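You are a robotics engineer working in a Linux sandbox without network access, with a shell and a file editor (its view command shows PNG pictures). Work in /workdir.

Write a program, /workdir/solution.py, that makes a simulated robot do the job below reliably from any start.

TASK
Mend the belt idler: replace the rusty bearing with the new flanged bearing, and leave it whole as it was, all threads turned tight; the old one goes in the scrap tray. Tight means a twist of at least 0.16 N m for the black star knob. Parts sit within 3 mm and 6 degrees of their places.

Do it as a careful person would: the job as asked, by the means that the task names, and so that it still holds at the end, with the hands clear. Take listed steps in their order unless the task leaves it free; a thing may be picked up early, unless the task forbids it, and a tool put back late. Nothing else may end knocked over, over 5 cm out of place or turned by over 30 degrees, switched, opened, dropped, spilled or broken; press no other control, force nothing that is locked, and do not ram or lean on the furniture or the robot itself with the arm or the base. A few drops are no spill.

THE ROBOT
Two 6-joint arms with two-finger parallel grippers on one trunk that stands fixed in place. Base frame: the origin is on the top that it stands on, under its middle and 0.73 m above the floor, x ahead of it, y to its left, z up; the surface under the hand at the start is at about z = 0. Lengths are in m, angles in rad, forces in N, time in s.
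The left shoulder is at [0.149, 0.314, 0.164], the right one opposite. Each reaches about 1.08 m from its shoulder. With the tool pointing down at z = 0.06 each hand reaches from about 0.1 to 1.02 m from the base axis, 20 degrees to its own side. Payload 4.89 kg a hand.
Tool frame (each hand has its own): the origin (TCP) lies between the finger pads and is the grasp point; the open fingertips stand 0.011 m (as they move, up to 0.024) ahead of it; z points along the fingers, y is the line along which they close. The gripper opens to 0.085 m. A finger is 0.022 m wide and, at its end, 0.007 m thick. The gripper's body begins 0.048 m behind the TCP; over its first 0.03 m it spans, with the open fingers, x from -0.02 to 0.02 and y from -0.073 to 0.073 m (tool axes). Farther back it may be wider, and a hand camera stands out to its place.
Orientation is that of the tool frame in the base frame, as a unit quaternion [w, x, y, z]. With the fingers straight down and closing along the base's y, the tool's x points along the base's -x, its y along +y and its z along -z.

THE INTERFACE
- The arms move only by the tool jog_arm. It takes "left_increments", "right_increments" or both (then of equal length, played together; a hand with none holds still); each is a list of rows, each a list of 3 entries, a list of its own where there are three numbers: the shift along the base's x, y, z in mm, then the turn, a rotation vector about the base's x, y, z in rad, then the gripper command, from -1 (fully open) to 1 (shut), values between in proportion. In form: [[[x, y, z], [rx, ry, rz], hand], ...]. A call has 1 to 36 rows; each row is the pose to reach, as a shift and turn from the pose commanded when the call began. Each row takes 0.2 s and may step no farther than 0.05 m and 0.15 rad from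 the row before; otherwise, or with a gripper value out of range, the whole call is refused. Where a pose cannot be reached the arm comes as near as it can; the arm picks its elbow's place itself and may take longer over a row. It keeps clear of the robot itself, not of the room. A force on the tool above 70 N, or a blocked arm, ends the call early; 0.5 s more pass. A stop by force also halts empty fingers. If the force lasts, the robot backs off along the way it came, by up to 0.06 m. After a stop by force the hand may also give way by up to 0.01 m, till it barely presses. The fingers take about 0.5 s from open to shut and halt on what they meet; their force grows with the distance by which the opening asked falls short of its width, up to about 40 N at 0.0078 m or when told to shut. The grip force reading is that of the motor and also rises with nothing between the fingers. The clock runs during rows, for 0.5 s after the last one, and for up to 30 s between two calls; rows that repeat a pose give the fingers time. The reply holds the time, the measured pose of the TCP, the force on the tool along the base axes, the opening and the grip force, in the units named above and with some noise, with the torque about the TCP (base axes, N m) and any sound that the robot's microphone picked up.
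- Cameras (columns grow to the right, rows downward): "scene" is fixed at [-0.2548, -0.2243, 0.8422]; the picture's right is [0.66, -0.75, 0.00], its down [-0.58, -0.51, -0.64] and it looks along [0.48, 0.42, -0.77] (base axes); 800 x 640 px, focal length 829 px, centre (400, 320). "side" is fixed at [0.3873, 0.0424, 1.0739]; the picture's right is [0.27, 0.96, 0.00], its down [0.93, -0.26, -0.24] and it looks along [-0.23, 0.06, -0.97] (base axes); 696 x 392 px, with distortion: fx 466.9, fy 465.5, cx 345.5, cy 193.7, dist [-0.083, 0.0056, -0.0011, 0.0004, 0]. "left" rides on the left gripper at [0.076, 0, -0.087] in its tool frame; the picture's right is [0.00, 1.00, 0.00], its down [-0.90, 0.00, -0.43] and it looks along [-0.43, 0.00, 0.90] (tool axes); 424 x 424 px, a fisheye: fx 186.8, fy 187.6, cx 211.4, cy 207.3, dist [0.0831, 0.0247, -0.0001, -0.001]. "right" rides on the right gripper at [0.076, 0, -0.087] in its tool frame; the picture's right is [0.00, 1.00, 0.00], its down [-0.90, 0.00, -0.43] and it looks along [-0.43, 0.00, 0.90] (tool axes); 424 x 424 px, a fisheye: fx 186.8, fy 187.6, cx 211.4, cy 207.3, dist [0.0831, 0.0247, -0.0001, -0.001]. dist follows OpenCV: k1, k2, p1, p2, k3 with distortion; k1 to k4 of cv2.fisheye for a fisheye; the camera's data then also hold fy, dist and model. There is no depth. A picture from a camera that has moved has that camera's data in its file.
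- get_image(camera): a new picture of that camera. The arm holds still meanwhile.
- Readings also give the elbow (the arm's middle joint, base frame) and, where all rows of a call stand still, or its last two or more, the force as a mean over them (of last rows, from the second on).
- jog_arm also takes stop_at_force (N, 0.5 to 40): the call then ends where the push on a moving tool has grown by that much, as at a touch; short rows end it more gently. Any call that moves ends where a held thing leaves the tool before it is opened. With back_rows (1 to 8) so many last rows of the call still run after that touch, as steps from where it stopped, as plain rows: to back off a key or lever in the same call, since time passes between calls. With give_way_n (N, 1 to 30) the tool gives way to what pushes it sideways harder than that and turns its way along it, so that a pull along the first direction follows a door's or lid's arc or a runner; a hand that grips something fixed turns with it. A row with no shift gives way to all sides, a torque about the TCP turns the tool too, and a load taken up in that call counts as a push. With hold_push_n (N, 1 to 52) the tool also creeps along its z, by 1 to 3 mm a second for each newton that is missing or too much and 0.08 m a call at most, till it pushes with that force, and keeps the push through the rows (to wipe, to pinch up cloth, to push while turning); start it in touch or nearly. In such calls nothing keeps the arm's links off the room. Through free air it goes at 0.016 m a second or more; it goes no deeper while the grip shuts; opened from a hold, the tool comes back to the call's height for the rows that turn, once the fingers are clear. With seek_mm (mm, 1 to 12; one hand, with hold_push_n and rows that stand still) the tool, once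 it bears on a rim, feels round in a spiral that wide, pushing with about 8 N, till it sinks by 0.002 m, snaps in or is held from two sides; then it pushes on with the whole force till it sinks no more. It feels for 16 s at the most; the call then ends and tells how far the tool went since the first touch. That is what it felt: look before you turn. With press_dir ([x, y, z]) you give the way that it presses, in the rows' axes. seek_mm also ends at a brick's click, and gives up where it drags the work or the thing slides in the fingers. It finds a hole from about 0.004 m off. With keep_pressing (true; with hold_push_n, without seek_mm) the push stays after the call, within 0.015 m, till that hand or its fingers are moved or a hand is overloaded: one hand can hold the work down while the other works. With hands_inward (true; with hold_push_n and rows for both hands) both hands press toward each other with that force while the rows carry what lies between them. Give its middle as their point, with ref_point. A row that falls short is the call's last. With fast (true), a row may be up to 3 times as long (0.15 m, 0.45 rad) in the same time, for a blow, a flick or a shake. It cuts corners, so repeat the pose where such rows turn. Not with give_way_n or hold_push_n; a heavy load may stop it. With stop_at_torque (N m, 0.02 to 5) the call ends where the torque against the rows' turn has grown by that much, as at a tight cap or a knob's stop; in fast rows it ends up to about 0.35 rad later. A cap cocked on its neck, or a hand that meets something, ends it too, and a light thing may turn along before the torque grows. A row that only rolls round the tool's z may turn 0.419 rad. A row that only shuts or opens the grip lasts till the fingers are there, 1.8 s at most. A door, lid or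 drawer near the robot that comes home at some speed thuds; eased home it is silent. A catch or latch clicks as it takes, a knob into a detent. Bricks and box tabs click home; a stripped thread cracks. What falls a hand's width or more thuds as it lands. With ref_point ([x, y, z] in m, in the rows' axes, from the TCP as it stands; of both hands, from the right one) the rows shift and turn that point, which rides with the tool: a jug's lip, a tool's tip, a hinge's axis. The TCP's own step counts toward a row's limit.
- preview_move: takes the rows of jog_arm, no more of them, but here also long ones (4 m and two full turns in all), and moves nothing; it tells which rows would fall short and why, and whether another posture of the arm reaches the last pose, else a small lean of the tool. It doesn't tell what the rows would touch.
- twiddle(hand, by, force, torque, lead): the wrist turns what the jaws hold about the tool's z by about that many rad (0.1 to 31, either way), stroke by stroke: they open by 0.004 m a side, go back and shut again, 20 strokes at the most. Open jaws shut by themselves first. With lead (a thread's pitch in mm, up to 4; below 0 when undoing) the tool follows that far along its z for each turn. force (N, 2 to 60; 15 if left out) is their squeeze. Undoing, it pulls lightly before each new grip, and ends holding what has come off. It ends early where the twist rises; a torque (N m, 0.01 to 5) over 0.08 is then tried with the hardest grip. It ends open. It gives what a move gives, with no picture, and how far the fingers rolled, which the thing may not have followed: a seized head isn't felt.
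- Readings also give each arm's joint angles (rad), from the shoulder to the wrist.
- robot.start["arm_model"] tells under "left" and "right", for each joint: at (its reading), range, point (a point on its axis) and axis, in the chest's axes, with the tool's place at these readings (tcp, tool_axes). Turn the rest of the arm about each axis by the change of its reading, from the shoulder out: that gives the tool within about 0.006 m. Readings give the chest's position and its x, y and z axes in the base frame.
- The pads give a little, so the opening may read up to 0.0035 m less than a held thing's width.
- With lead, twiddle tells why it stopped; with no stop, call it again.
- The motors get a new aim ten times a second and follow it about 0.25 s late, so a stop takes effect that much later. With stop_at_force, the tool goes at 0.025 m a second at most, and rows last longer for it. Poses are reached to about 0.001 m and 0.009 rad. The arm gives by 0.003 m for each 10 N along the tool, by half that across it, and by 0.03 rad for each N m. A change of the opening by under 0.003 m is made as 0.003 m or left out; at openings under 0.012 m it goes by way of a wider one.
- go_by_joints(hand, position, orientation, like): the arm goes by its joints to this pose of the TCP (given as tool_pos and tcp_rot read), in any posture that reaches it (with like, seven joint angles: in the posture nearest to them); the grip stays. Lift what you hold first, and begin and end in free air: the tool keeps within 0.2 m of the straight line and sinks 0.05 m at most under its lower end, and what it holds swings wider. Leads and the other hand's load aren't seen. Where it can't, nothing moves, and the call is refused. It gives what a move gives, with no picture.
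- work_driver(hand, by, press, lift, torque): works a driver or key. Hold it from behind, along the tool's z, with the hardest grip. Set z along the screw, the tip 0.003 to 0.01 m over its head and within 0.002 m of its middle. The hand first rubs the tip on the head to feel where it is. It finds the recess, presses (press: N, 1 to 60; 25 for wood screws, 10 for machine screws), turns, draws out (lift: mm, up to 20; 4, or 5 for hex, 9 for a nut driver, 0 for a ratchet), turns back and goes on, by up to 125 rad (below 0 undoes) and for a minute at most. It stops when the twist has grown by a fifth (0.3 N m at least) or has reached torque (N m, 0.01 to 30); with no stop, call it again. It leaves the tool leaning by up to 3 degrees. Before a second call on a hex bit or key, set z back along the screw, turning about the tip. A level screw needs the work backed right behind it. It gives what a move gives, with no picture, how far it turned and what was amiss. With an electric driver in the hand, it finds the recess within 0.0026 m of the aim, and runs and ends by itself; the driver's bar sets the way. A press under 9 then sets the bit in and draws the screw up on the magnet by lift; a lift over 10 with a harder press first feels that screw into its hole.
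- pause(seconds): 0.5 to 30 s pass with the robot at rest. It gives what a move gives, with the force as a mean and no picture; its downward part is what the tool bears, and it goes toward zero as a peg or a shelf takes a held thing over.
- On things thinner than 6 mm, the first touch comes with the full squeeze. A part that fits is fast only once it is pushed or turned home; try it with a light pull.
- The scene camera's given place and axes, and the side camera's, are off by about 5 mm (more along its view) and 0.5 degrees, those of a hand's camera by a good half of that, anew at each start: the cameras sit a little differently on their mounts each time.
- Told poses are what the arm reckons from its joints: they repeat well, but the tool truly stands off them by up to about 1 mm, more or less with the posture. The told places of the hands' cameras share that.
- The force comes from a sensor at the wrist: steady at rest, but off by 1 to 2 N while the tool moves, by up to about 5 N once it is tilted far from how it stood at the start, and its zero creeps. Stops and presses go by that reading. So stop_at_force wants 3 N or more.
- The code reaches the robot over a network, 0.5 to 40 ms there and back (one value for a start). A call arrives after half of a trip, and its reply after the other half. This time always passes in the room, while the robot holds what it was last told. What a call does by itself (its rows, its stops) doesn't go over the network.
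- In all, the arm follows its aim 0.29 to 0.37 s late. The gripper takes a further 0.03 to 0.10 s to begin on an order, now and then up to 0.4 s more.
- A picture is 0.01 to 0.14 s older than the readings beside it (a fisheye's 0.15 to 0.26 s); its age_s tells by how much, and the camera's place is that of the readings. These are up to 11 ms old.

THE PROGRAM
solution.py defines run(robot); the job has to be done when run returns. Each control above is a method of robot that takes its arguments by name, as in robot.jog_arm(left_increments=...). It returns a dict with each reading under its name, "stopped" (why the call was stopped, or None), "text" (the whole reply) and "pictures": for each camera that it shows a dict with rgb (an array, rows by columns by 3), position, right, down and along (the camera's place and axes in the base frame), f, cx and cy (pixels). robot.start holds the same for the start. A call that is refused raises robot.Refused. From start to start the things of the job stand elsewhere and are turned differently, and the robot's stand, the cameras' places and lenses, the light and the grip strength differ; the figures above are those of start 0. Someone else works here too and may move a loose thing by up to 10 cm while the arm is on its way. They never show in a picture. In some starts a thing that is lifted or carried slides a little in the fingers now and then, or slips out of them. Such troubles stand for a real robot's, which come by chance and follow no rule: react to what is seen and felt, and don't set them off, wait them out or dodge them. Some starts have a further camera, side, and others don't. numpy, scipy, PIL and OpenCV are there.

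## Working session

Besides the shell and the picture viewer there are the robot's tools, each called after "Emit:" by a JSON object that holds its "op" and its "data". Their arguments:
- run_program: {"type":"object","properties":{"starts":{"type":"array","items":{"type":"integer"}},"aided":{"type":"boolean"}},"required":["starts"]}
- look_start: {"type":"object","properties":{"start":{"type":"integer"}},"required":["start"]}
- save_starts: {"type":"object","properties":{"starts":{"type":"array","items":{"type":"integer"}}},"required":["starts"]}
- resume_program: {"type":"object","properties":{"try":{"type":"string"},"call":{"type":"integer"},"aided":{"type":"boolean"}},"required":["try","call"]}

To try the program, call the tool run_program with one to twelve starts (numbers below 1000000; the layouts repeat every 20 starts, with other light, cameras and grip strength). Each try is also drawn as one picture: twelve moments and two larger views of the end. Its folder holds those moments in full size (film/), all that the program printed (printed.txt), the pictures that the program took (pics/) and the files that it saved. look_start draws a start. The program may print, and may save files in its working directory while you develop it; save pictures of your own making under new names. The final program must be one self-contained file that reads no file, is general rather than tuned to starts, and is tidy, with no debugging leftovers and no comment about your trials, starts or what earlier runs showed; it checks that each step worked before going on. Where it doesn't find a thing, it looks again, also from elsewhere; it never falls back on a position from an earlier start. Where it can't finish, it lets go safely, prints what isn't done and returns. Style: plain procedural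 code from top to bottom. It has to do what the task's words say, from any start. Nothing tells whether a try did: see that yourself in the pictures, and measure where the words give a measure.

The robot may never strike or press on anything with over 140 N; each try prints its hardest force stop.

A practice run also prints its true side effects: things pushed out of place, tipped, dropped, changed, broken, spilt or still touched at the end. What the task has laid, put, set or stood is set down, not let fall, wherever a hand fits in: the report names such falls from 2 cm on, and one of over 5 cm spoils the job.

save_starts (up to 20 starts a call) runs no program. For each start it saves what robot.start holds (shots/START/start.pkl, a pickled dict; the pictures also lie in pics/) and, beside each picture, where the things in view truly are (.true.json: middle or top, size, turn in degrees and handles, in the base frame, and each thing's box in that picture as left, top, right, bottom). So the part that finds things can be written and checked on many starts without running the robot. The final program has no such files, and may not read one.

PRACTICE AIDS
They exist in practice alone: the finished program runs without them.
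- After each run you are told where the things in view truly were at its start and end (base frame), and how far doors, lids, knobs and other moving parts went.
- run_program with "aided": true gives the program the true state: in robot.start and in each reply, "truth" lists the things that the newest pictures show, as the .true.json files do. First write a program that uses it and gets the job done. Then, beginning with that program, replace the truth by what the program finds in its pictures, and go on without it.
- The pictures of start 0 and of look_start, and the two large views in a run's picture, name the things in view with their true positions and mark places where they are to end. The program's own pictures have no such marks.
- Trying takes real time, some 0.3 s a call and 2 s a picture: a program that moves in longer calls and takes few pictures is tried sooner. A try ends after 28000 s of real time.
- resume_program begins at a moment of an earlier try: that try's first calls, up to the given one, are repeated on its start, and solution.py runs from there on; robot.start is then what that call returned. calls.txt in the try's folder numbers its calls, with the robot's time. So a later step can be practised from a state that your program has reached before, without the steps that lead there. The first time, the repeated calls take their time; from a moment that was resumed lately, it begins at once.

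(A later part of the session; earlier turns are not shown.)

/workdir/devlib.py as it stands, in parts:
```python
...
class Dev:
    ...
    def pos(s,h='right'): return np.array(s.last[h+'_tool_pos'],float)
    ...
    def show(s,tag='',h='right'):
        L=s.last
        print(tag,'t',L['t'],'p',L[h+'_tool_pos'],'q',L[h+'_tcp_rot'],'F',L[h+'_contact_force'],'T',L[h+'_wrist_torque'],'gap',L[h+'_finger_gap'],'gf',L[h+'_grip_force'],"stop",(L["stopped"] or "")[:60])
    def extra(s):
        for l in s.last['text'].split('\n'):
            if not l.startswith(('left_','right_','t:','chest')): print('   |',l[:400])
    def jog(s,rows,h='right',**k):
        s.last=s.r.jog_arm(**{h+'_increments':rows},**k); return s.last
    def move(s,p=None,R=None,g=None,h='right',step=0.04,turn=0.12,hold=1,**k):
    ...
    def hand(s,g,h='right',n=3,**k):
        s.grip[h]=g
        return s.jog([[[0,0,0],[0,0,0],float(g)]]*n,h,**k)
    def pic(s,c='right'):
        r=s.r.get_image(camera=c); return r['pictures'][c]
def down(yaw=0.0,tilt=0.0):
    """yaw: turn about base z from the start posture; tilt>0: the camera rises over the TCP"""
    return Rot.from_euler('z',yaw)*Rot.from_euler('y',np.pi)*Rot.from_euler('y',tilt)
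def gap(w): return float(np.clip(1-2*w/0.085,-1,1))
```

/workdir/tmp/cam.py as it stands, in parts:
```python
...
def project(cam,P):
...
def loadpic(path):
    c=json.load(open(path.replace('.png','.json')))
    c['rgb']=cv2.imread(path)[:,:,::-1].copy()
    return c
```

View /workdir/tmp/a.png

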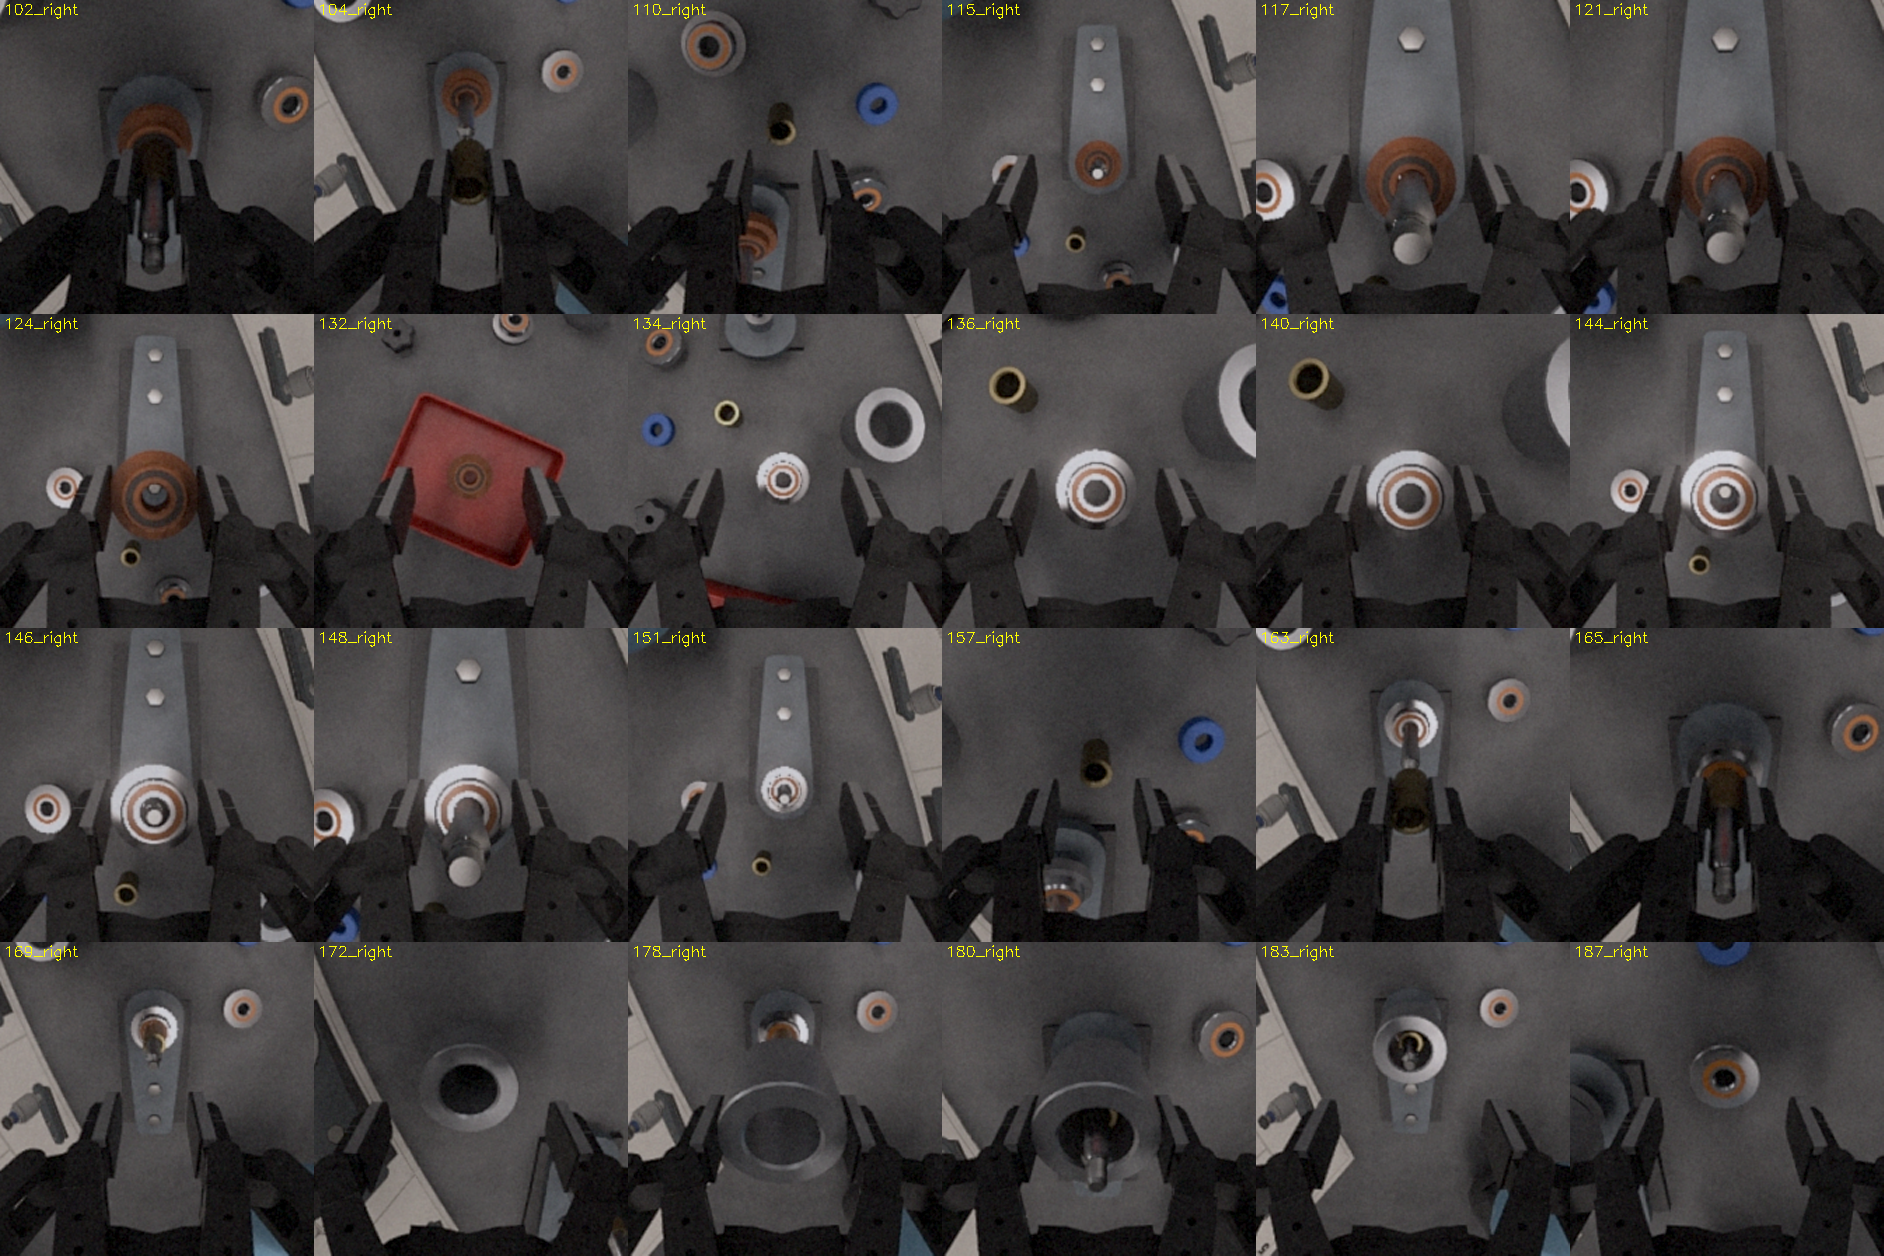

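```bash
cd /workdir; grep " 39[3-4]\.[0-9] s" runs/005_start5/calls.txt; cat > solution.py <<'E'
import sys; sys.path.insert(0,'/workdir')
from devlib import *
def tr(d,*names):
    for t in d.last.get('truth',[]):
        if any(n in t['name'] for n in names): print('   T',t['name'],t.get('centre'),t['yaw'],t.get('tilt'))
def run(robot):
    d=Dev(robot); d.grip['right']=1
    d.jog([[[0,0,0],[0,0,0],1]]*8,hold_push_n=6); d.show('push6'); d.extra(); tr(d,'drum')
    d.jog([[[0,0,0],[0,0,0],1]]*8,hold_push_n=12); d.show('push12'); d.extra(); tr(d,'drum')
    for k in range(8):
        d.jog([[[0,0,0],[0,0,0.02*i],1] for i in range(1,5)]+[[[0,0,0],[0,0,0.08],1]]*3,hold_push_n=6); d.show('twist'); tr(d,'drum','flanged')
E
```

```text
160 393.8 s jog_arm
161 393.9 s get_image
```

Emit:
{"op": "resume_program", "data": {"try": "005_start5", "call": 160, "aided": true}}

```text
start 5: the program ran to its end; ended at 414 s after 10 calls; force stops 0; side effects: idler roller is still touched; picture: runs/006_start5/film.png
truly, at the start (base frame, m): flanged bearing middle [0.256, -0.023, 0.01], turned -19.0 degrees; idler drum middle [0.235, 0.115, 0.073], turned -90.0 degrees; flanged bearing middle [0.235, 0.115, 0.098], turned -90.0 degrees; thrust collar middle [0.235, 0.115, 0.114], turned -90.0 degrees; black star knob middle [0.235, 0.115, 0.132], turned -90.0 degrees; rusty bearing middle [0.235, 0.115, 0.048], turned -90.0 degrees; scrap tray top [0.237, -0.191, 0.004], turned 167.0 degrees; idler leaflet middle [0.474, 0.157, 0.133], turned -73.0 degrees
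truly, at the end (base frame, m): flanged bearing middle [0.235, 0.115, 0.048], turned 6.0 degrees; brass spacer middle [0.235, 0.115, 0.073], turned -65.0 degrees; idler drum middle [0.236, 0.115, 0.073], turned -54.0 degrees; flanged bearing middle [0.14, 0.1, 0.01], turned -90.0 degrees; thrust collar middle [0.14, 0.02, 0.006], turned -90.0 degrees; black star knob middle [0.14, -0.059, 0.012], turned -88.0 degrees; rusty bearing middle [0.237, -0.187, 0.014], turned -80.0 degrees; scrap tray top [0.237, -0.191, 0.004], turned 167.0 degrees; idler leaflet middle [0.474, 0.157, 0.133], turned -73.0 degrees; scrap tray middle [0.237, -0.191, 0.015], turned 167.0 degrees
 0.1157, 0.101] q [-0.001, -0.706, 0.708, 0.001] F [-1.8, 1.5, 10.2] T [-0.05, 0.12, 0.01] gap 0.0559 gf 41.2 stop 
   | right joints allow a turn about the tool's z of: [3.491, -2.443]
   T idler drum [0.235, 0.115, 0.08] -90.0 0
twist t 400.2 p [0.2352, 0.1157, 0.1008] q [-0.001, 0.734, -0.679, 0.0] F [-2.8, 1.4, 3.4] T [0.03, 0.18, 0.0] gap 0.0559 gf 41.1 stop 
   T flanged bearing [0.235, 0.115, 0.048] -18.0 0
   T idler drum [0.235, 0.115, 0.079] -86.0 0
   T flanged bearing [0.14, 0.1, 0.01] -90.0 180
twist t 402.2 p [0.2357, 0.1155, 0.0945] q [0.0, 0.761, -0.649, -0.001] F [-1.6, 1.6, 4.3] T [0.01, 0.35, 0.0] gap 0.0559 gf 40.9 stop 
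   T flanged bearing [0.235, 0.115, 0.048] -19.0 0
   T idler drum [0.235, 0.115, 0.073] -81.0 0
   T flanged bearing [0.14, 0.1, 0.01] -90.0 180
twist t 404.2 p [0.2357, 0.1157, 0.0945] q [-0.001, 0.787, -0.617, -0.001] F [-2.3, 1.6, 4.1] T [0.03, 0.29, -0.03] gap 0.0559 gf 41.2 stop 
   T flanged bearing [0.235, 0.115, 0.048] -15.0 0
   T idler drum [0.235, 0.115, 0.073] -76.0 0
   T flanged bearing [0.14, 0.1, 0.01] -90.0 180
twist t 406.2 p [0.2357, 0.1156, 0.0945] q [-0.001, 0.81, -0.586, -0.001] F [-2.1, 2.8, 2.3] T [-0.03, 0.25, -0.03] gap 0.0559 gf 41.0 stop 
   T flanged bearing [0.235, 0.115, 0.048] -12.0 0
   T idler drum [0.236, 0.115, 0.073] -72.0 0
   T flanged bearing [0.14, 0.1, 0.01] -90.0 180
twist t 408.2 p [0.2356, 0.1155, 0.0945] q [0.001, 0.832, -0.554, -0.001] F [-2.3, 2.0, 2.4] T [0.07, 0.27, -0.03] gap 0.0559 gf 40.7 stop 
   T flanged bearing [0.235, 0.115, 0.048] -8.0 0
   T idler drum [0.236, 0.115, 0.073] -68.0 0
   T flanged bearing [0.14, 0.1, 0.01] -90.0 180
twist t 410.2 p [0.2356, 0.1154, 0.0945] q [0.002, 0.854, -0.52, -0.001] F [-2.4, 1.3, 4.0] T [0.05, 0.25, -0.03] gap 0.0559 gf 40.8 stop 
   T flanged bearing [0.235, 0.115, 0.048] -3.0 0
   T idler drum [0.236, 0.115, 0.073] -63.0 0
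   T flanged bearing [0.14, 0.1, 0.01] -90.0 180
twist t 412.2 p [0.2355, 0.1157, 0.0945] q [0.001, 0.874, -0.486, 0.0] F [-2.6, 1.4, 4.2] T [0.06, 0.29, -0.03] gap 0.0559 gf 40.5 stop 
   T flanged bearing [0.235, 0.115, 0.048] 1.0 0
   T idler drum [0.236, 0.115, 0.073] -58.0 0
   T flanged bearing [0.14, 0.1, 0.01] -90.0 180
twist t 414.2 p [0.2355, 0.1155, 0.0945] q [0.002, 0.892, -0.452, 0.0] F [-2.9, 1.3, 4.7] T [0.05, 0.22, -0.03] gap 0.0559 gf 40.3 stop 
   T flanged bearing [0.235, 0.115, 0.048] 6.0 0
   T idler drum [0.236, 0.115, 0.073] -54.0 0
   T flanged bearing [0.14, 0.1, 0.01] -90.0 180
```

```bash
cd /workdir; cat > solution.py <<'E'
import sys; sys.path.insert(0,'/workdir')
from devlib import *
def tr(d,*names):
    for t in d.last.get('truth',[]):
        if any(n in t['name'] for n in names): print('   T',t['name'],t.get('centre'),t['yaw'],t.get('tilt'),t.get('foot_top_z'))
def run(robot):
    d=Dev(robot); d.grip['right']=1
    ax=np.array([0.235,0.115]); R=down(np.pi/2)
    d.hand(gap(0.07)); d.move([*ax,0.2]); d.move([*ax,0.2],R)
    for name,w,xy,zg,seat in [('flanged',0.042,(0.14,0.10),0.0325,0.088),('collar',0.029,(0.14,0.02),0.026,0.108),('knob',0.034,(0.14,-0.059),0.03,0.129)]:
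        d.move([*xy,0.2],R,g=gap(w+0.02)); d.move([*xy,zg+0.04],R); d.move([*xy,zg],R,stop_at_force=5); d.hand(1)
        d.move([*xy,zg+0.145],R); d.move([*ax,zg+0.14],R); d.move([*ax,zg+0.135],R)
        d.move([*ax,zg+seat-0.008],R,stop_at_force=8,step=0.005); d.show('home'); tr(d,name)
        if name=='knob': break
        d.hand(gap(w+0.015)); d.move([*ax,0.2],R); tr(d,name)
    d.jog([[[0,0,0],[0,0,0],1]]*5,hold_push_n=4); d.show('push')
    for k in range(3):
        d.jog([[[0,0,0],[0,0,-0.2*i],1] for i in range(1,6)],hold_push_n=4); d.show('turn'); d.extra(); tr(d,'knob')
    d.move(d.pos()+[0,0,0.004],step=0.001,stop_at_force=5); d.show('pull'); tr(d,'knob')
    d.jog([[[0,0,0],[0,0,0],1]]*5,hold_push_n=2); d.show('push')
    for i in range(3):
        d.last=robot.twiddle(hand='right',by=31,force=30,lead=1.25,torque=0.25); d.show('tw'); d.extra(); tr(d,'knob')
        if d.last['stopped']: break
    d.pic('right')
    d.hand(1); d.show('grip')
    for k in range(8):
        d.jog([[[0,0,0],[0,0,-0.01*i],1] for i in range(1,4)]+[[[0,0,0],[0,0,-0.03],1]]*3); d.show('tighten'); tr(d,'knob')
E
```

```text
(no output)
```

Emit:
{"op": "resume_program", "data": {"try": "006_start5", "call": 170, "aided": true}}

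```text
start 5: the program ran to its end; ended at 640 s after 50 calls; force stops 0; side effects: idler knob is still touched; picture: runs/007_start5/film.png
truly, at the start (base frame, m): flanged bearing middle [0.256, -0.023, 0.01], turned -19.0 degrees; idler drum middle [0.235, 0.115, 0.073], turned -90.0 degrees; flanged bearing middle [0.235, 0.115, 0.098], turned -90.0 degrees; thrust collar middle [0.235, 0.115, 0.114], turned -90.0 degrees; black star knob middle [0.235, 0.115, 0.132], turned -90.0 degrees; rusty bearing middle [0.235, 0.115, 0.048], turned -90.0 degrees; scrap tray top [0.237, -0.191, 0.004], turned 167.0 degrees; idler leaflet middle [0.474, 0.157, 0.133], turned -73.0 degrees
truly, at the end (base frame, m): flanged bearing middle [0.235, 0.115, 0.048], turned 6.0 degrees; brass spacer middle [0.235, 0.115, 0.073], turned -65.0 degrees; idler drum middle [0.235, 0.115, 0.073], turned -54.0 degrees; flanged bearing middle [0.235, 0.115, 0.098], turned -91.0 degrees; thrust collar middle [0.235, 0.115, 0.114], turned -90.0 degrees; black star knob middle [0.235, 0.115, 0.132], turned -91.0 degrees; rusty bearing middle [0.237, -0.187, 0.014], turned -80.0 degrees; scrap tray top [0.237, -0.191, 0.004], turned 167.0 degrees; idler leaflet middle [0.474, 0.157, 0.133], turned -73.0 degrees; scrap tray middle [0.237, -0.191, 0.015], turned 167.0 degrees
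0448 gf 0.1 stop 
   | fingers rolled: 15.882
   | strokes: 6
   T black star knob [0.235, 0.115, 0.136] -91.0 0 [0.125, 0.148]
tw t 598.7 p [0.2353, 0.1145, 0.152] q [-0.001, 0.723, 0.691, 0.006] F [0.5, 0.3, -0.1] T [-0.06, 0.06, 0.01] gap 0.0448 gf 0.0 stop 
   | fingers rolled: 15.708
   | strokes: 6
   T black star knob [0.235, 0.115, 0.133] 88.0 0 [0.122, 0.145]
tw t 624.0 p [0.2348, 0.1149, 0.1515] q [0.003, 0.248, 0.969, 0.0] F [0.4, 0.2, -0.6] T [-0.03, 0.06, 0.0] gap 0.0448 gf 0.1 stop the twist at the wrist rose to the torque asked for
   | fingers rolled: 2.286
   | strokes: 3
   | stopped: the twist at the wrist rose to the torque asked for
   T black star knob [0.235, 0.115, 0.132] -89.0 0 [0.121, 0.144]
grip t 625.4 p [0.2348, 0.1149, 0.1517] q [0.003, 0.248, 0.969, 0.0] F [-0.1, 0.2, -0.5] T [-0.02, -0.01, 0.0] gap 0.0296 gf 40.8 stop 
tighten t 627.2 p [0.2348, 0.1149, 0.1517] q [0.004, 0.259, 0.966, 0.0] F [0.2, -0.1, -0.8] T [0.0, 0.0, 0.3] gap 0.0296 gf 40.2 stop 
   T black star knob [0.235, 0.115, 0.132] -90.0 0 [0.121, 0.144]
tighten t 629.0 p [0.2348, 0.1149, 0.1517] q [0.004, 0.266, 0.964, 0.0] F [0.0, 0.1, -1.0] T [-0.03, -0.05, 0.76] gap 0.0296 gf 40.5 stop 
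   T black star knob [0.235, 0.115, 0.132] -91.0 0 [0.121, 0.144]
tighten t 630.8 p [0.2347, 0.115, 0.1517] q [0.003, 0.275, 0.961, -0.001] F [0.9, 0.5, -0.3] T [-0.07, 0.04, 1.11] gap 0.03 gf 41.0 stop 
   T black star knob [0.235, 0.115, 0.132] -91.0 0 [0.121, 0.144]
tighten t 632.6 p [0.2345, 0.1152, 0.1517] q [0.003, 0.288, 0.958, -0.001] F [1.1, 0.9, -0.7] T [0.0, 0.14, 1.12] gap 0.0304 gf 40.2 stop 
   T black star knob [0.235, 0.115, 0.132] -91.0 0 [0.121, 0.144]
tighten t 634.4 p [0.2345, 0.1152, 0.1516] q [0.001, 0.302, 0.953, -0.001] F [-2.0, 1.7, -0.3] T [0.03, -0.05, 1.14] gap 0.0308 gf 40.9 stop 
   T black star knob [0.235, 0.115, 0.132] -91.0 0 [0.121, 0.144]
tighten t 636.2 p [0.2346, 0.1152, 0.1515] q [0.002, 0.319, 0.948, 0.0] F [-1.8, 2.1, -0.9] T [-0.04, 0.0, 0.99] gap 0.0315 gf 41.1 stop 
   T black star knob [0.235, 0.115, 0.132] -91.0 0 [0.121, 0.144]
tighten t 638.0 p [0.2345, 0.1153, 0.1515] q [0.004, 0.333, 0.943, 0.0] F [-0.4, 0.1, 0.2] T [-0.17, -0.07, 1.05] gap 0.0319 gf 40.2 stop 
   T black star knob [0.235, 0.115, 0.132] -91.0 0 [0.121, 0.144]
tighten t 639.8 p [0.2347, 0.1152, 0.1514] q [0.004, 0.348, 0.937, 0.0] F [1.3, 0.6, -1.1] T [-0.09, 0.03, 0.97] gap 0.0323 gf 40.8 stop 
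   T black star knob [0.235, 0.115, 0.132] -91.0 0 [0.121, 0.144]
```

```bash
cd /workdir; grep -v "joints allow" runs/007_start5/printed.txt | cut -c1-260 | head -40
```

```text
home t 433.0 p [0.2353, 0.1149, 0.1212] q [0.002, -0.706, 0.708, 0.003] F [0.5, 0.4, 0.1] T [-0.11, 0.06, 0.0] gap 0.0426 gf 40.7 stop stopped in row 11 (right hand): the force on the tool change
   T flanged bearing [0.235, 0.115, 0.048] 6.0 0 [0.038, 0.058]
   T flanged bearing [0.235, 0.115, 0.098] -91.0 180 [0.088, 0.108]
   T flanged bearing [0.235, 0.115, 0.048] 6.0 0 [0.038, 0.058]
   T flanged bearing [0.235, 0.115, 0.098] -91.0 180 [0.088, 0.108]
home t 448.9 p [0.2353, 0.1152, 0.1348] q [0.0, 0.708, -0.706, 0.001] F [0.6, 0.4, 0.1] T [-0.03, 0.05, -0.01] gap 0.0289 gf 40.9 stop stopped in row 8 (right hand): the force on the tool changed
   T thrust collar [0.235, 0.115, 0.114] -90.0 0 [0.108, 0.121]
   T thrust collar [0.235, 0.115, 0.114] -90.0 0 [0.108, 0.12]
home t 464.6 p [0.2355, 0.1158, 0.1582] q [0.001, 0.707, -0.707, -0.002] F [1.5, 2.0, -0.1] T [-0.11, 0.12, 0.0] gap 0.03 gf 40.6 stop stopped in row 4 (right hand): the force on the tool changed
   T black star knob [0.235, 0.115, 0.14] -89.0 0 [0.128, 0.151]
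push t 466.2 p [0.2355, 0.1158, 0.1582] q [0.001, 0.707, -0.707, -0.001] F [1.1, 0.8, 2.6] T [-0.13, 0.15, -0.02] gap 0.03 gf 40.5 stop 
turn t 467.8 p [0.2366, 0.1153, 0.1579] q [0.0, -0.283, 0.959, 0.002] F [2.5, -2.9, 2.8] T [-0.03, -0.01, 0.05] gap 0.03 gf 40.8 stop 
   T black star knob [0.235, 0.115, 0.14] -146.0 0 [0.128, 0.151]
turn t 469.4 p [0.2365, 0.1142, 0.1578] q [0.002, 0.211, 0.977, 0.0] F [3.8, -4.5, 3.7] T [-0.19, -0.1, 0.05] gap 0.03 gf 41.3 stop 
   T black star knob [0.235, 0.115, 0.14] 156.0 0 [0.128, 0.151]
turn t 471.0 p [0.2355, 0.1138, 0.1575] q [0.003, 0.654, 0.756, -0.001] F [1.4, -8.0, 2.9] T [-0.15, -0.03, 0.0] gap 0.03 gf 40.7 stop 
   T black star knob [0.235, 0.115, 0.139] 99.0 0 [0.128, 0.151]
pull t 472.4 p [0.2355, 0.1138, 0.1575] q [0.003, 0.654, 0.756, -0.002] F [0.2, -4.2, 0.8] T [-0.11, 0.06, 0.02] gap 0.03 gf 41.0 stop stopped in row 4 (right hand): the force on the tool changed
   T black star knob [0.235, 0.115, 0.139] 99.0 0 [0.128, 0.151]
push t 474.0 p [0.2355, 0.1138, 0.1575] q [0.003, 0.654, 0.756, -0.003] F [2.2, -7.2, 0.7] T [-0.04, 0.12, 0.02] gap 0.03 gf 40.7 stop 
tw t 537.1 p [0.2354, 0.1148, 0.1549] q [0.001, 0.719, 0.695, -0.004] F [0.4, 0.5, -0.8] T [-0.07, 0.05, -0.01] gap 0.0448 gf 0.1 stop 
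   | fingers rolled: 15.882
   | strokes: 6
   T black star knob [0.235, 0.115, 0.136] -91.0 0 [0.125, 0.148]
tw t 598.7 p [0.2353, 0.1145, 0.152] q [-0.001, 0.723, 0.691, 0.006] F [0.5, 0.3, -0.1] T [-0.06, 0.06, 0.01] gap 0.0448 gf 0.0 stop 
   | fingers rolled: 15.708
   | strokes: 6
   T black star knob [0.235, 0.115, 0.133] 88.0 0 [0.122, 0.145]
tw t 624.0 p [0.2348, 0.1149, 0.1515] q [0.003, 0.248, 0.969, 0.0] F [0.4, 0.2, -0.6] T [-0.03, 0.06, 0.0] gap 0.0448 gf 0.1 stop the twist at the wrist rose to the torque asked for
   | fingers rolled: 2.286
   | strokes: 3
   | stopped: the twist at the wrist rose to the torque asked for
   T black star knob [0.235, 0.115, 0.132] -89.0 0 [0.121, 0.144]
grip t 625.4 p [0.2348, 0.1149, 0.1517] q [0.003, 0.248, 0.969, 0.0] F [-0.1, 0.2, -0.5] T [-0.02, -0.01, 0.0] gap 0.0296 gf 40.8 stop 
tighten t 627.2 p [0.2348, 0.1149, 0.1517] q [0.004, 0.259, 0.966, 0.0] F [0.2, -0.1, -0.8] T [0.0, 0.0, 0.3] gap 0.0296 gf 40.2 stop 
   T black star knob [0.235, 0.115, 0.132] -90.0 0 [0.121, 0.144]
tighten t 629.0 p [0.2348, 0.1149, 0.1517] q [0.004, 0.266, 0.964, 0.0] F [0.0, 0.1, -1.0] T [-0.03, -0.05, 0.76] gap 0.0296 gf 40.5 stop 
   T black star knob [0.235, 0.115, 0.132] -91.0 0 [0.121, 0.144]
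tighten t 630.8 p [0.2347, 0.115, 0.1517] q [0.003, 0.275, 0.961, -0.001] F [0.9, 0.5, -0.3] T [-0.07, 0.04, 1.11] gap 0.03 gf 41.0 stop 
   T black star knob [0.235, 0.115, 0.132] -91.0 0 [0.121, 0.144]
```

```bash
cd /workdir; cat > solution.py <<'E'
import sys; sys.path.insert(0,'/workdir')
from devlib import *
def run(robot):
    d=Dev(robot)
    d.move([0.25,-0.05,0.33],down(0)); d.move([0.25,-0.05,0.22],down(0))
    # left camera looks along -y
    R=Rot.from_euler('x',-1.13)*down(-np.pi/2)
    d.move([0.35,0.25,0.36],down(-np.pi/2),h='left')
    d.move([0.25,0.12,0.22],R,h='left'); d.show('L','left'); d.extra(); d.pic('left')
    d.move(None,down(np.pi/2),g=gap(0.042)); d.pic('left')
    d.move(None,down(np.pi/2),g=-1); d.pic('left')
    d.move([0.25,-0.05,0.15],down(np.pi/2),g=-1); d.pic('right')
    for rows in ([[[0,0,-50],[0,0,0],-1]], [[[0,0,-50],[0,0,0],-1],[[-200,0,-100],[0,0,0],-1]], [[[0,-150,-100],[0.5,0,0],-1]],[[[0,0,0],[0,0,3.0],-1]]):
        r=robot.preview_move(right_increments=rows)
        print({k:v for k,v in r.items() if k not in ('pictures','truth')})
E
```

```text
(no output)
```

Emit:
{"op": "run_program", "data": {"starts": [3]}}

```text
start 3: the program ran to its end; ended at 18 s after 15 calls; force stops 0; side effects: none; picture: runs/008_start3/film.png
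truly, at the start (base frame, m): flanged bearing middle [0.322, -0.016, 0.01], turned 101.0 degrees; idler drum middle [0.285, 0.065, 0.073], turned -90.0 degrees; flanged bearing middle [0.285, 0.065, 0.098], turned -90.0 degrees; thrust collar middle [0.285, 0.065, 0.114], turned -90.0 degrees; black star knob middle [0.285, 0.065, 0.132], turned -90.0 degrees; scrap tray top [0.295, -0.244, 0.004], turned -109.0 degrees; idler leaflet middle [0.595, 0.012, 0.133], turned -100.0 degrees; scrap tray middle [0.295, -0.244, 0.015], turned -109.0 degrees
truly, at the end (base frame, m): flanged bearing middle [0.322, -0.016, 0.01], turned 101.0 degrees; idler drum middle [0.285, 0.065, 0.073], turned -90.0 degrees; flanged bearing middle [0.285, 0.065, 0.098], turned -90.0 degrees; thrust collar middle [0.285, 0.065, 0.114], turned -90.0 degrees; black star knob middle [0.285, 0.065, 0.132], turned -90.0 degrees; rusty bearing middle [0.285, 0.065, 0.048], turned -90.0 degrees; scrap tray top [0.295, -0.244, 0.004], turned -109.0 degrees; scrap tray middle [0.295, -0.244, 0.015], turned -109.0 degrees; idler leaflet middle [0.595, 0.012, 0.133], turned -100.0 degrees
L t 10.9 p [0.2504, 0.1206, 0.2201] q [0.38, 0.597, 0.596, -0.379] F [0.3, -2.4, -1.1] T [-0.03, 0.0, -0.08] gap 0.0852 gf 0.0 stop 
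   | left joints allow a turn about the tool's z of: [0.873, -5.236]
{'stopped': None, 'text': 'every row is in reach', 'every row is in reach': ''}
{'stopped': None, 'text': "right hand would fall short: row 2 (row 2: the arm would meet the robot's body; short by 0.037 m and 0.0 rad; no clear posture reaches the last pose from here; it does with the tool turned by [0.0, 0.262, 0.0] rad about the base axes)", 'right hand would fall short': "row 2 (row 2: the arm would meet the robot's body; short by 0.037 m and 0.0 rad; no clear posture reaches the last pose from here; it does with the tool turned by [0.0, 0.262, 0.0] rad about the base axes)"}
{'stopped': None, 'text': "right hand would fall short: row 1 (row 1: the arm would meet the robot's body; short by 0.028 m and 0.07 rad; no clear posture reaches the last pose from here; it does with the tool turned by [-0.192, -0.157, -0.087] rad about the base axes)", 'right hand would fall short': "row 1 (row 1: the arm would meet the robot's body; short by 0.028 m and 0.07 rad; no clear posture reaches the last pose from here; it does with the tool turned by [-0.192, -0.157, -0.087] rad about the base axes)"}
{'stopped': None, 'text': 'right hand would fall short: row 1 (row 1: joint 6 at its end (1 is at the shoulder); short by 0.001 m and 0.733 rad; another posture of the arm reaches the last pose)', 'right hand would fall short': 'row 1 (row 1: joint 6 at its end (1 is at the shoulder); short by 0.001 m and 0.733 rad; another posture of the arm reaches the last pose)'}
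```

```bash
cd /workdir; ls runs/008_start3/pics/*.png | tail -4; cat > tmp/m2.py <<'E'
import sys;sys.path.insert(0,'tmp')
from cam import *
fs=sorted(glob.glob('runs/008_start3/pics/*_left.png'))[1:]
out=[]
for f in fs:
    c=loadpic(f)
    xs=np.arange(-0.13,0.13,0.0004); zs=np.arange(0.22,-0.04,-0.0004)
    X,Z=np.meshgrid(xs,zs); P=np.stack([0.25+X,np.full_like(X,-0.05),0.22+Z],-1)
    u=project(c,P).reshape(*X.shape,2).astype('float32')
    im=cv2.remap(c['rgb'],u[...,0],u[...,1],cv2.INTER_CUBIC)[:,:,::-1]
    im=np.ascontiguousarray((255*(im/255)**0.5).astype('uint8'))
    for x in range(-12,13,2):
        for z in range(-2,22,2):
            p=(int((x/100+0.13)/0.0004),int((0.22-z/100)/0.0004)); cv2.circle(im,p,1,(0,255,255),-1)
            if x==-12: cv2.putText(im,str(z),p,0,0.4,(0,255,255))
            if z==-2: cv2.putText(im,str(x),p,0,0.4,(0,255,255))
    out.append(im)
cv2.imwrite('tmp/a.png',np.hstack(out))
E
python3 tmp/m2.py
```

```text
runs/008_start3/pics/006_left.png
runs/008_start3/pics/009_left.png
runs/008_start3/pics/011_left.png
runs/008_start3/pics/013_right.png
```

View /workdir/tmp/a.png

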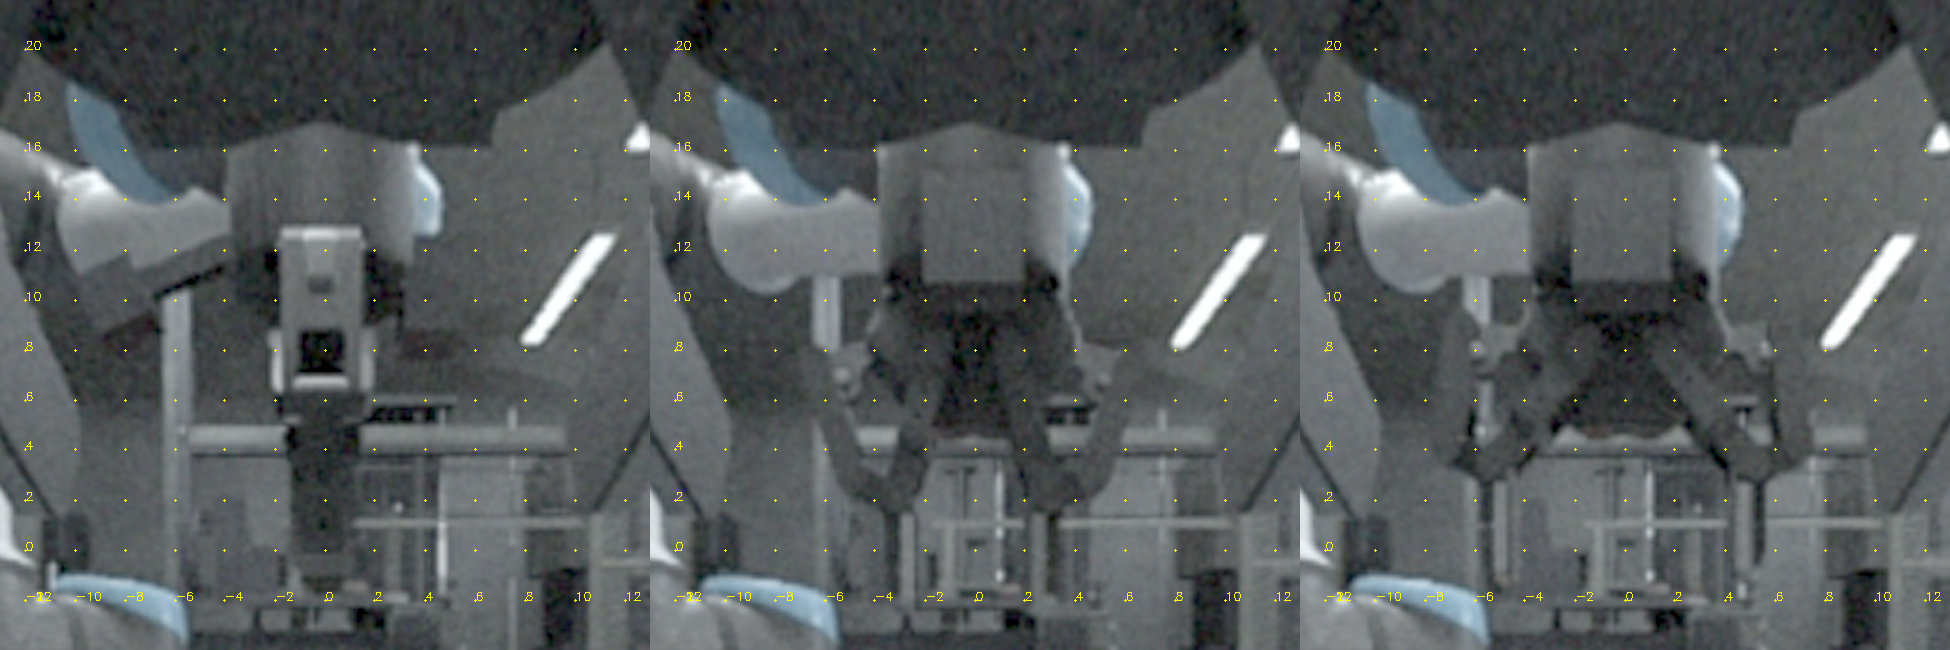

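```bash
cd /workdir; cat > wrap.py <<'E'
"""dev only: records every call, picture and truth of a try"""
import pickle, sys, numpy as np, traceback
class Wrap:
    def __init__(s,robot):
        s._r=robot; s.start=robot.start; s.Refused=robot.Refused; s.log=[]; s.truth=robot.start.get('truth'); s.n=0
        s.log.append(dict(n=0,call='start',args={},where='',reply=robot.start))
    def __getattr__(s,name):
        f=getattr(s._r,name)
        def call(**k):
            where='>'.join(fr.name for fr in traceback.extract_stack()[:-1] if fr.filename.endswith('prog.py'))
            r=f(**k); s.n+=1
            if r.get('truth'): s.truth=r['truth']
            s.log.append(dict(n=s.n,call=name,args=k,where=where,reply=r))
            return r
        return call
    def save(s):
        pickle.dump(s.log,open('log.pkl','wb'))
E
cat > dev_solution.py <<'E'
import sys; sys.path.insert(0,'/workdir')
import wrap, importlib.util, shutil
def run(robot):
    shutil.copy('/workdir/prog.py','prog.py')
    spec=importlib.util.spec_from_file_location('prog','prog.py'); prog=importlib.util.module_from_spec(spec); spec.loader.exec_module(prog)
    w=wrap.Wrap(robot)
    try: prog.run(w)
    finally: w.save()
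E
cp dev_solution.py solution.py
cat > prog.py <<'E'
import numpy as np
from scipy.spatial.transform import Rotation
from scipy.spatial import cKDTree
PI=np.pi
LEAN=0.52; TRAVEL=0.19; TIP=0.130
PARTS={
 'knob':dict(width=.030,span=.034,height=.023,seat=.121,hold=.029,lean=0,t='black star knob'),
 'collar':dict(width=.029,span=.029,height=.012,seat=.108,hold=.026,lean=0,t='thrust collar'),
 'upper':dict(width=.042,span=.042,height=.020,seat=.088,hold=.0325,lean=0,t='flanged bearing'),
 'drum':dict(width=.056,span=.056,height=.050,seat=.048,hold=.046,lean=0,t='idler drum'),
 'spacer':dict(width=.018,span=.018,height=.030,seat=.058,hold=.032,lean=0,t='brass spacer'),
 'rusty':dict(width=.042,span=.042,height=.020,seat=.038,hold=.0245,lean=LEAN,t='rusty bearing'),
 'new':dict(width=.042,span=.042,height=.020,seat=.038,hold=.0262,lean=LEAN,t='flanged bearing')}
class Stuck(Exception): pass
S={}
def attitude(yaw,lean): return Rotation.from_euler('ZY',[yaw,PI+lean])
def pose(h='right'):
    L=S['last']; w,x,y,z=L[h+'_tcp_rot']; return np.array(L[h+'_tool_pos']),Rotation.from_quat([x,y,z,w])
def posture():
    p,R=pose(); M=R.as_matrix(); j=S['last']['right_joint angles']
    yaw=np.arctan2(-M[0,1],M[1,1]); yaw+=2*PI*round((j[0]-j[6]-yaw)/(2*PI))
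    return np.array([*p,yaw,np.arcsin(M[2,0])])
def rows_for(ps):
    p,R=pose()
    return [[((q[:3]-p)*1000).tolist(),(attitude(q[3],q[4])*R.inv()).as_rotvec().tolist(),S['grip']] for q in ps]
def between(a,b,step,turn):
    n=int(np.ceil(max(np.linalg.norm((b-a)[:3])/step,np.linalg.norm((b-a)[3:])/turn,1)))
    return [a+(b-a)*i/n for i in range(1,n+1)]
def note(tag):
    L=S['last']; print(tag,'t',L['t'],L['right_tool_pos'],'F',L['right_contact_force'],'gap',L['right_finger_gap'],(L['stopped'] or '')[:90])
def move(q,step=.03,**k):
    ps=between(posture(),np.array(q,float),step,.12)
    while ps:
        n=22 if abs(ps[-1][3]-ps[0][3])>2.5 else 33
        part,ps=ps[:n],ps[n:]
        S['last']=S['r'].jog_arm(right_increments=rows_for(part+part[-1:]*(0 if ps else 2)),**k)
        if 'out of reach' in S['last']['text']: print(S['last']['text']); raise Stuck('reach')
        if S['last']['stopped']:
            if 'as much as' not in S['last']['stopped']: note('STOP'); print(S['last']['text'])
            return False
    return True
def jaws(g):
    S['grip']=float(np.clip(1-2*g/.085,-1,1)); S['last']=S['r'].jog_arm(right_increments=[[[0,0,0],[0,0,0],S['grip']]]*2)
def look(c='right'):
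    r=S['r'].get_image(camera=c); return r['pictures'][c]
def route(q):
    a=posture(); q=np.array(q,float); top=max(TRAVEL,q[2])
    return [np.array([a[0],a[1],max(a[2],top),a[3],a[4]]),np.array([q[0],q[1],top,q[3],q[4]]),q]
def reachable(q):
    ps=[]; a=posture()
    for b in route(q): ps+=between(a,b,1,.9); a=b
    return 'fall short' not in S['r'].preview_move(right_increments=rows_for(ps))['text']
def travel(q):
    for b in route(q):
        if np.abs(b-posture()).max()>.003:
            if not move(b): return False
    return True
def tcp(xy,z,yaw,lean):
    o=.004*lean/LEAN
    return np.array([xy[0]+o*np.cos(yaw),xy[1]+o*np.sin(yaw),z,yaw,lean])
def truth(name):
    P=PARTS[name]; c=[t for t in S['r'].truth if t['name']==P['t']]
    if name in('new','upper'):
        ref=S['at'].get(name)
        c.sort(key=lambda t:(t['tilt']>90)!=(name=='upper'))
    return c[0] if c else None
def cloud(skip):
    pts=[]
    def column(xy,r,h):
        for z in np.arange(h,0,-.01):
            for a in np.arange(0,2*PI,.4): pts.append([xy[0]+r*np.cos(a),xy[1]+r*np.sin(a),z])
        pts.append([*xy,h])
    for n,xy in S['at'].items():
        if n!=skip: column(xy,PARTS[n]['span']/2,PARTS[n]['height'])
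    if skip!='axle':
        column(S['axle'],.03,.145)
        for y in np.arange(0,.13,.01): column(S['axle']+[0,y],.03,.025)
    for t in S['things']:
        a=np.radians(t['yaw']); u=np.array([np.cos(a),np.sin(a)]); v=np.array([-u[1],u[0]])
        if t['name']=='scrap tray' and 'top' in t:
            for s in np.linspace(-1,1,15):
                for e in(-1,1):
                    for z in (.01,.03): pts.append([*(t['top'][:2]+u*.075*s+v*.06*e),z]); pts.append([*(t['top'][:2]+u*.075*e+v*.06*s),z])
        if t['name']=='idler leaflet':
            for s in np.linspace(-.21,.21,43):
                for k in np.linspace(0,1,30): pts.append([*(t['centre'][:2]+u*s+v*(-.0965+.16*k)),.265*k])
    return cKDTree(pts)
def room(tree,q,g):
    tip=np.sqrt(.0572**2-(g/2-.0049)**2)-.032
    B=[(0,0,-.075,.03),(0,0,-.11,.047),(0,0,-.17,.045),(0,0,-.24,.07),(.08,0,-.1,.026)]
    for e in(-1,1): B+=[(0,e*(g/2+.007),tip-.008,.012),(0,e*(g/2+.007),tip-.028,.013),(0,e*(g/2+.015),tip-.05,.02),(0,e*.05,-.07,.025)]
    B=np.array(B); return (tree.query(q[:3]+attitude(q[3],q[4]).apply(B[:,:3]))[0]-B[:,3]).min()
def choose(xy,z,lean,g,skip,yaws=None):
    tree=cloud(skip); now=posture()[3]
    qs=[tcp(xy,z,y,lean) for y in (np.arange(-PI/2-.52,PI*1.25,PI/12) if yaws is None else yaws)]
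    sc=[min(room(tree,q,g),.025)-.002*abs(q[3]-now) for q in qs]
    for i in np.argsort(sc)[::-1]:
        if reachable(qs[i]): print('  choose',np.round(qs[i],3),round(sc[i],3)); return qs[i]
    return None
def up(q,dz): return q+[0,0,dz,0,0]
def tell(name):
    t=truth(name); p,R=pose()
    if t: print('   T',name,t['centre'],t['yaw'],t['tilt'],'rel',np.round((np.array(t['centre'])-p)*1000,1))
def spot(name):
    tree=cloud(None); X,Y=np.meshgrid(np.arange(.1,.45,.01),np.arange(-.35,.25,.01)); G=np.stack([X.ravel(),Y.ravel()],1)
    flat=cKDTree(tree.data[:,:2]); d=flat.query(G)[0]-PARTS[name]['span']/2
    t=[t for t in S['things'] if 'top' in t][0]
    d=np.minimum(d,np.hypot(*(G-t['top'][:2]).T)-.08); d=np.minimum(d,np.hypot(*G.T)-.10); d=np.minimum(d,np.hypot(*(G-[.149,.314]).T)-.17); d=np.minimum(d,np.hypot(*(G-[.06,-.42]).T)-.25)
    sc=np.minimum(d,.055)-.06*np.hypot(*(G-S['axle']).T); return G[np.argmax(sc)],d[np.argmax(sc)]
def held(name): return abs(S['last']['right_finger_gap']-PARTS[name]['width'])<.005
def set_down(name,xy,floor=0):
    P=PARTS[name]; q=choose(xy,floor+P['hold'],P['lean'],P['span']+.012,None)
    if q is None: raise Stuck('no pose')
    travel(up(q,TRAVEL-q[2])); look(); tell(name)
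    if not held(name): return False
    move(up(q,.015)); tell(name)
    if not held(name): return False
    move(up(q,-.006),.002,stop_at_force=4); note('set '+name); tell(name)
    jaws(P['span']+.012); move(up(q,.04)); look(); tell(name); S['at'][name]=np.array(xy); return True
def lost(name):
    print('LOST',name); S['last']=S['r'].pause(seconds=3); tell(name); look(); look('scene'); jaws(.085); travel([.24,-.02,.33,PI/2,0]); look(); tell(name); raise Stuck('lost')
def run(robot):
    S.update(r=robot,last=robot.start,grip=-1.0,at={})
    try: job(robot)
    except Stuck as e: print('STUCK',e)
def job(robot):
    p,R=pose('left'); d=np.array([.45,.5,.40])-p; n=int(np.linalg.norm(d)/.04)+1
    S['last']=robot.jog_arm(left_increments=[[(d*1000*i/n).tolist(),[0,0,0],-1] for i in range(1,n+1)])
    a=posture(); move(up(a,.35-a[2])); move([.24,-.02,.35,PI/2,0]); move([.24,-.02,.33,PI/2,0]); look(); look('scene'); S['things']=robot.truth
    move([.24,.02,.33,-PI/2,0]); look()
    S['axle']=ax=np.array(truth('drum')['centre'][:2]); S['at']['new']=np.array(truth('new')['centre'][:2])
    for yaw,z in [(-PI/2,.22),(0,.17),(PI/2,.22),(PI,.17),(PI,.22),(PI/2,.17)]:
        q=[*ax,z,yaw,0]
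        if reachable(q): travel(q); look()
        else: print('calib view not reachable',q)
    for name in ['knob','collar','upper','drum','spacer','rusty']:
        P=PARTS[name]; q=choose(ax,P['seat']+P['hold'],P['lean'],P['span']+.016,'axle',[PI/2] if name=='knob' else None)
        jaws(P['span']+.016); travel(up(q,max(.04,.16-q[2]))); look(); move(q,stop_at_force=8); jaws(0); note('grip '+name); look()
        if name=='knob':
            for i in range(6):
                S['last']=robot.twiddle(hand='right',by=-31,force=30,lead=-1.25); note('tw')
                if S['last']['stopped']: break
            q=posture()
        move(up(q,TRAVEL-q[2]),.015); note('lifted'); tell(name)
        if not held(name): lost(name)
        look(); S['things']=[t for t in robot.truth] if any('top' in t for t in robot.truth) and any('idler leaflet'==t['name'] for t in robot.truth) else S['things']
        if name=='rusty': ok=set_down(name,np.array([t for t in S['things'] if 'top' in t][0]['top'][:2]),.004)
        else:
            xy,d=spot(name); print('spot',xy,d); ok=set_down(name,xy)
        if not ok: lost(name)
    for name in ['new','spacer','drum','upper','collar','knob']:
        P=PARTS[name]; jaws(P['span']+.016); xy=S['at'][name]
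        for k in range(3):
            yaws=None
            if name=='knob': yaws=[y for y in np.radians(truth(name)['yaw'])+np.arange(-6,7)*PI/3 if -2<y<4]
            q=choose(xy,P['hold'],P['lean'],P['span']+.016,name,yaws)
            if q is None: raise Stuck('no pose')
            travel(up(q,.04)); look(); t=truth(name); new=np.array(t['centre'][:2])
            if np.linalg.norm(new-xy)<.003: break
            print('MOVED',name,xy,t); xy=S['at'][name]=new
        q=tcp(new,P['hold'],q[3],q[4]); move(up(q,.012)); move(q,.004,stop_at_force=5); jaws(0); note('pick '+name); tell(name); look(); del S['at'][name]
        q=choose(ax,P['seat']+P['hold'],P['lean'],P['span']+.012,'axle',[PI/2,PI] if name=='knob' else None)
        travel(up(q,TIP+.008-P['seat'])); tell(name)
        if not held(name): lost(name)
        look(); move(up(q,-.003),.005,stop_at_force=6); note('seat '+name); tell(name)
        if name=='knob':
            S['last']=robot.jog_arm(right_increments=[[[0,0,0],[0,0,-.2*i],1] for i in range(1,8)],hold_push_n=4)
            for i in range(5):
                S['last']=robot.twiddle(hand='right',by=31,force=30,lead=1.25,torque=.3); note('tw'); tell(name)
                if S['last']['stopped']: break
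        else:
            if pose()[0][2]>q[2]+.002:
                S['last']=robot.jog_arm(right_increments=[[[0,0,0],[0,0,.3*np.sin(i*PI/8)],1] for i in range(1,17)],hold_push_n=6); note('twist'); tell(name)
                move(up(q,-.003),.005,stop_at_force=6); note('seat '+name)
            jaws(P['span']+.012)
        q=posture(); move(up(q,max(.04,.16-q[2]))); look(); tell(name)
    travel([.24,-.02,.33,PI/2,0]); look()
E
```

```text
(no output)
```

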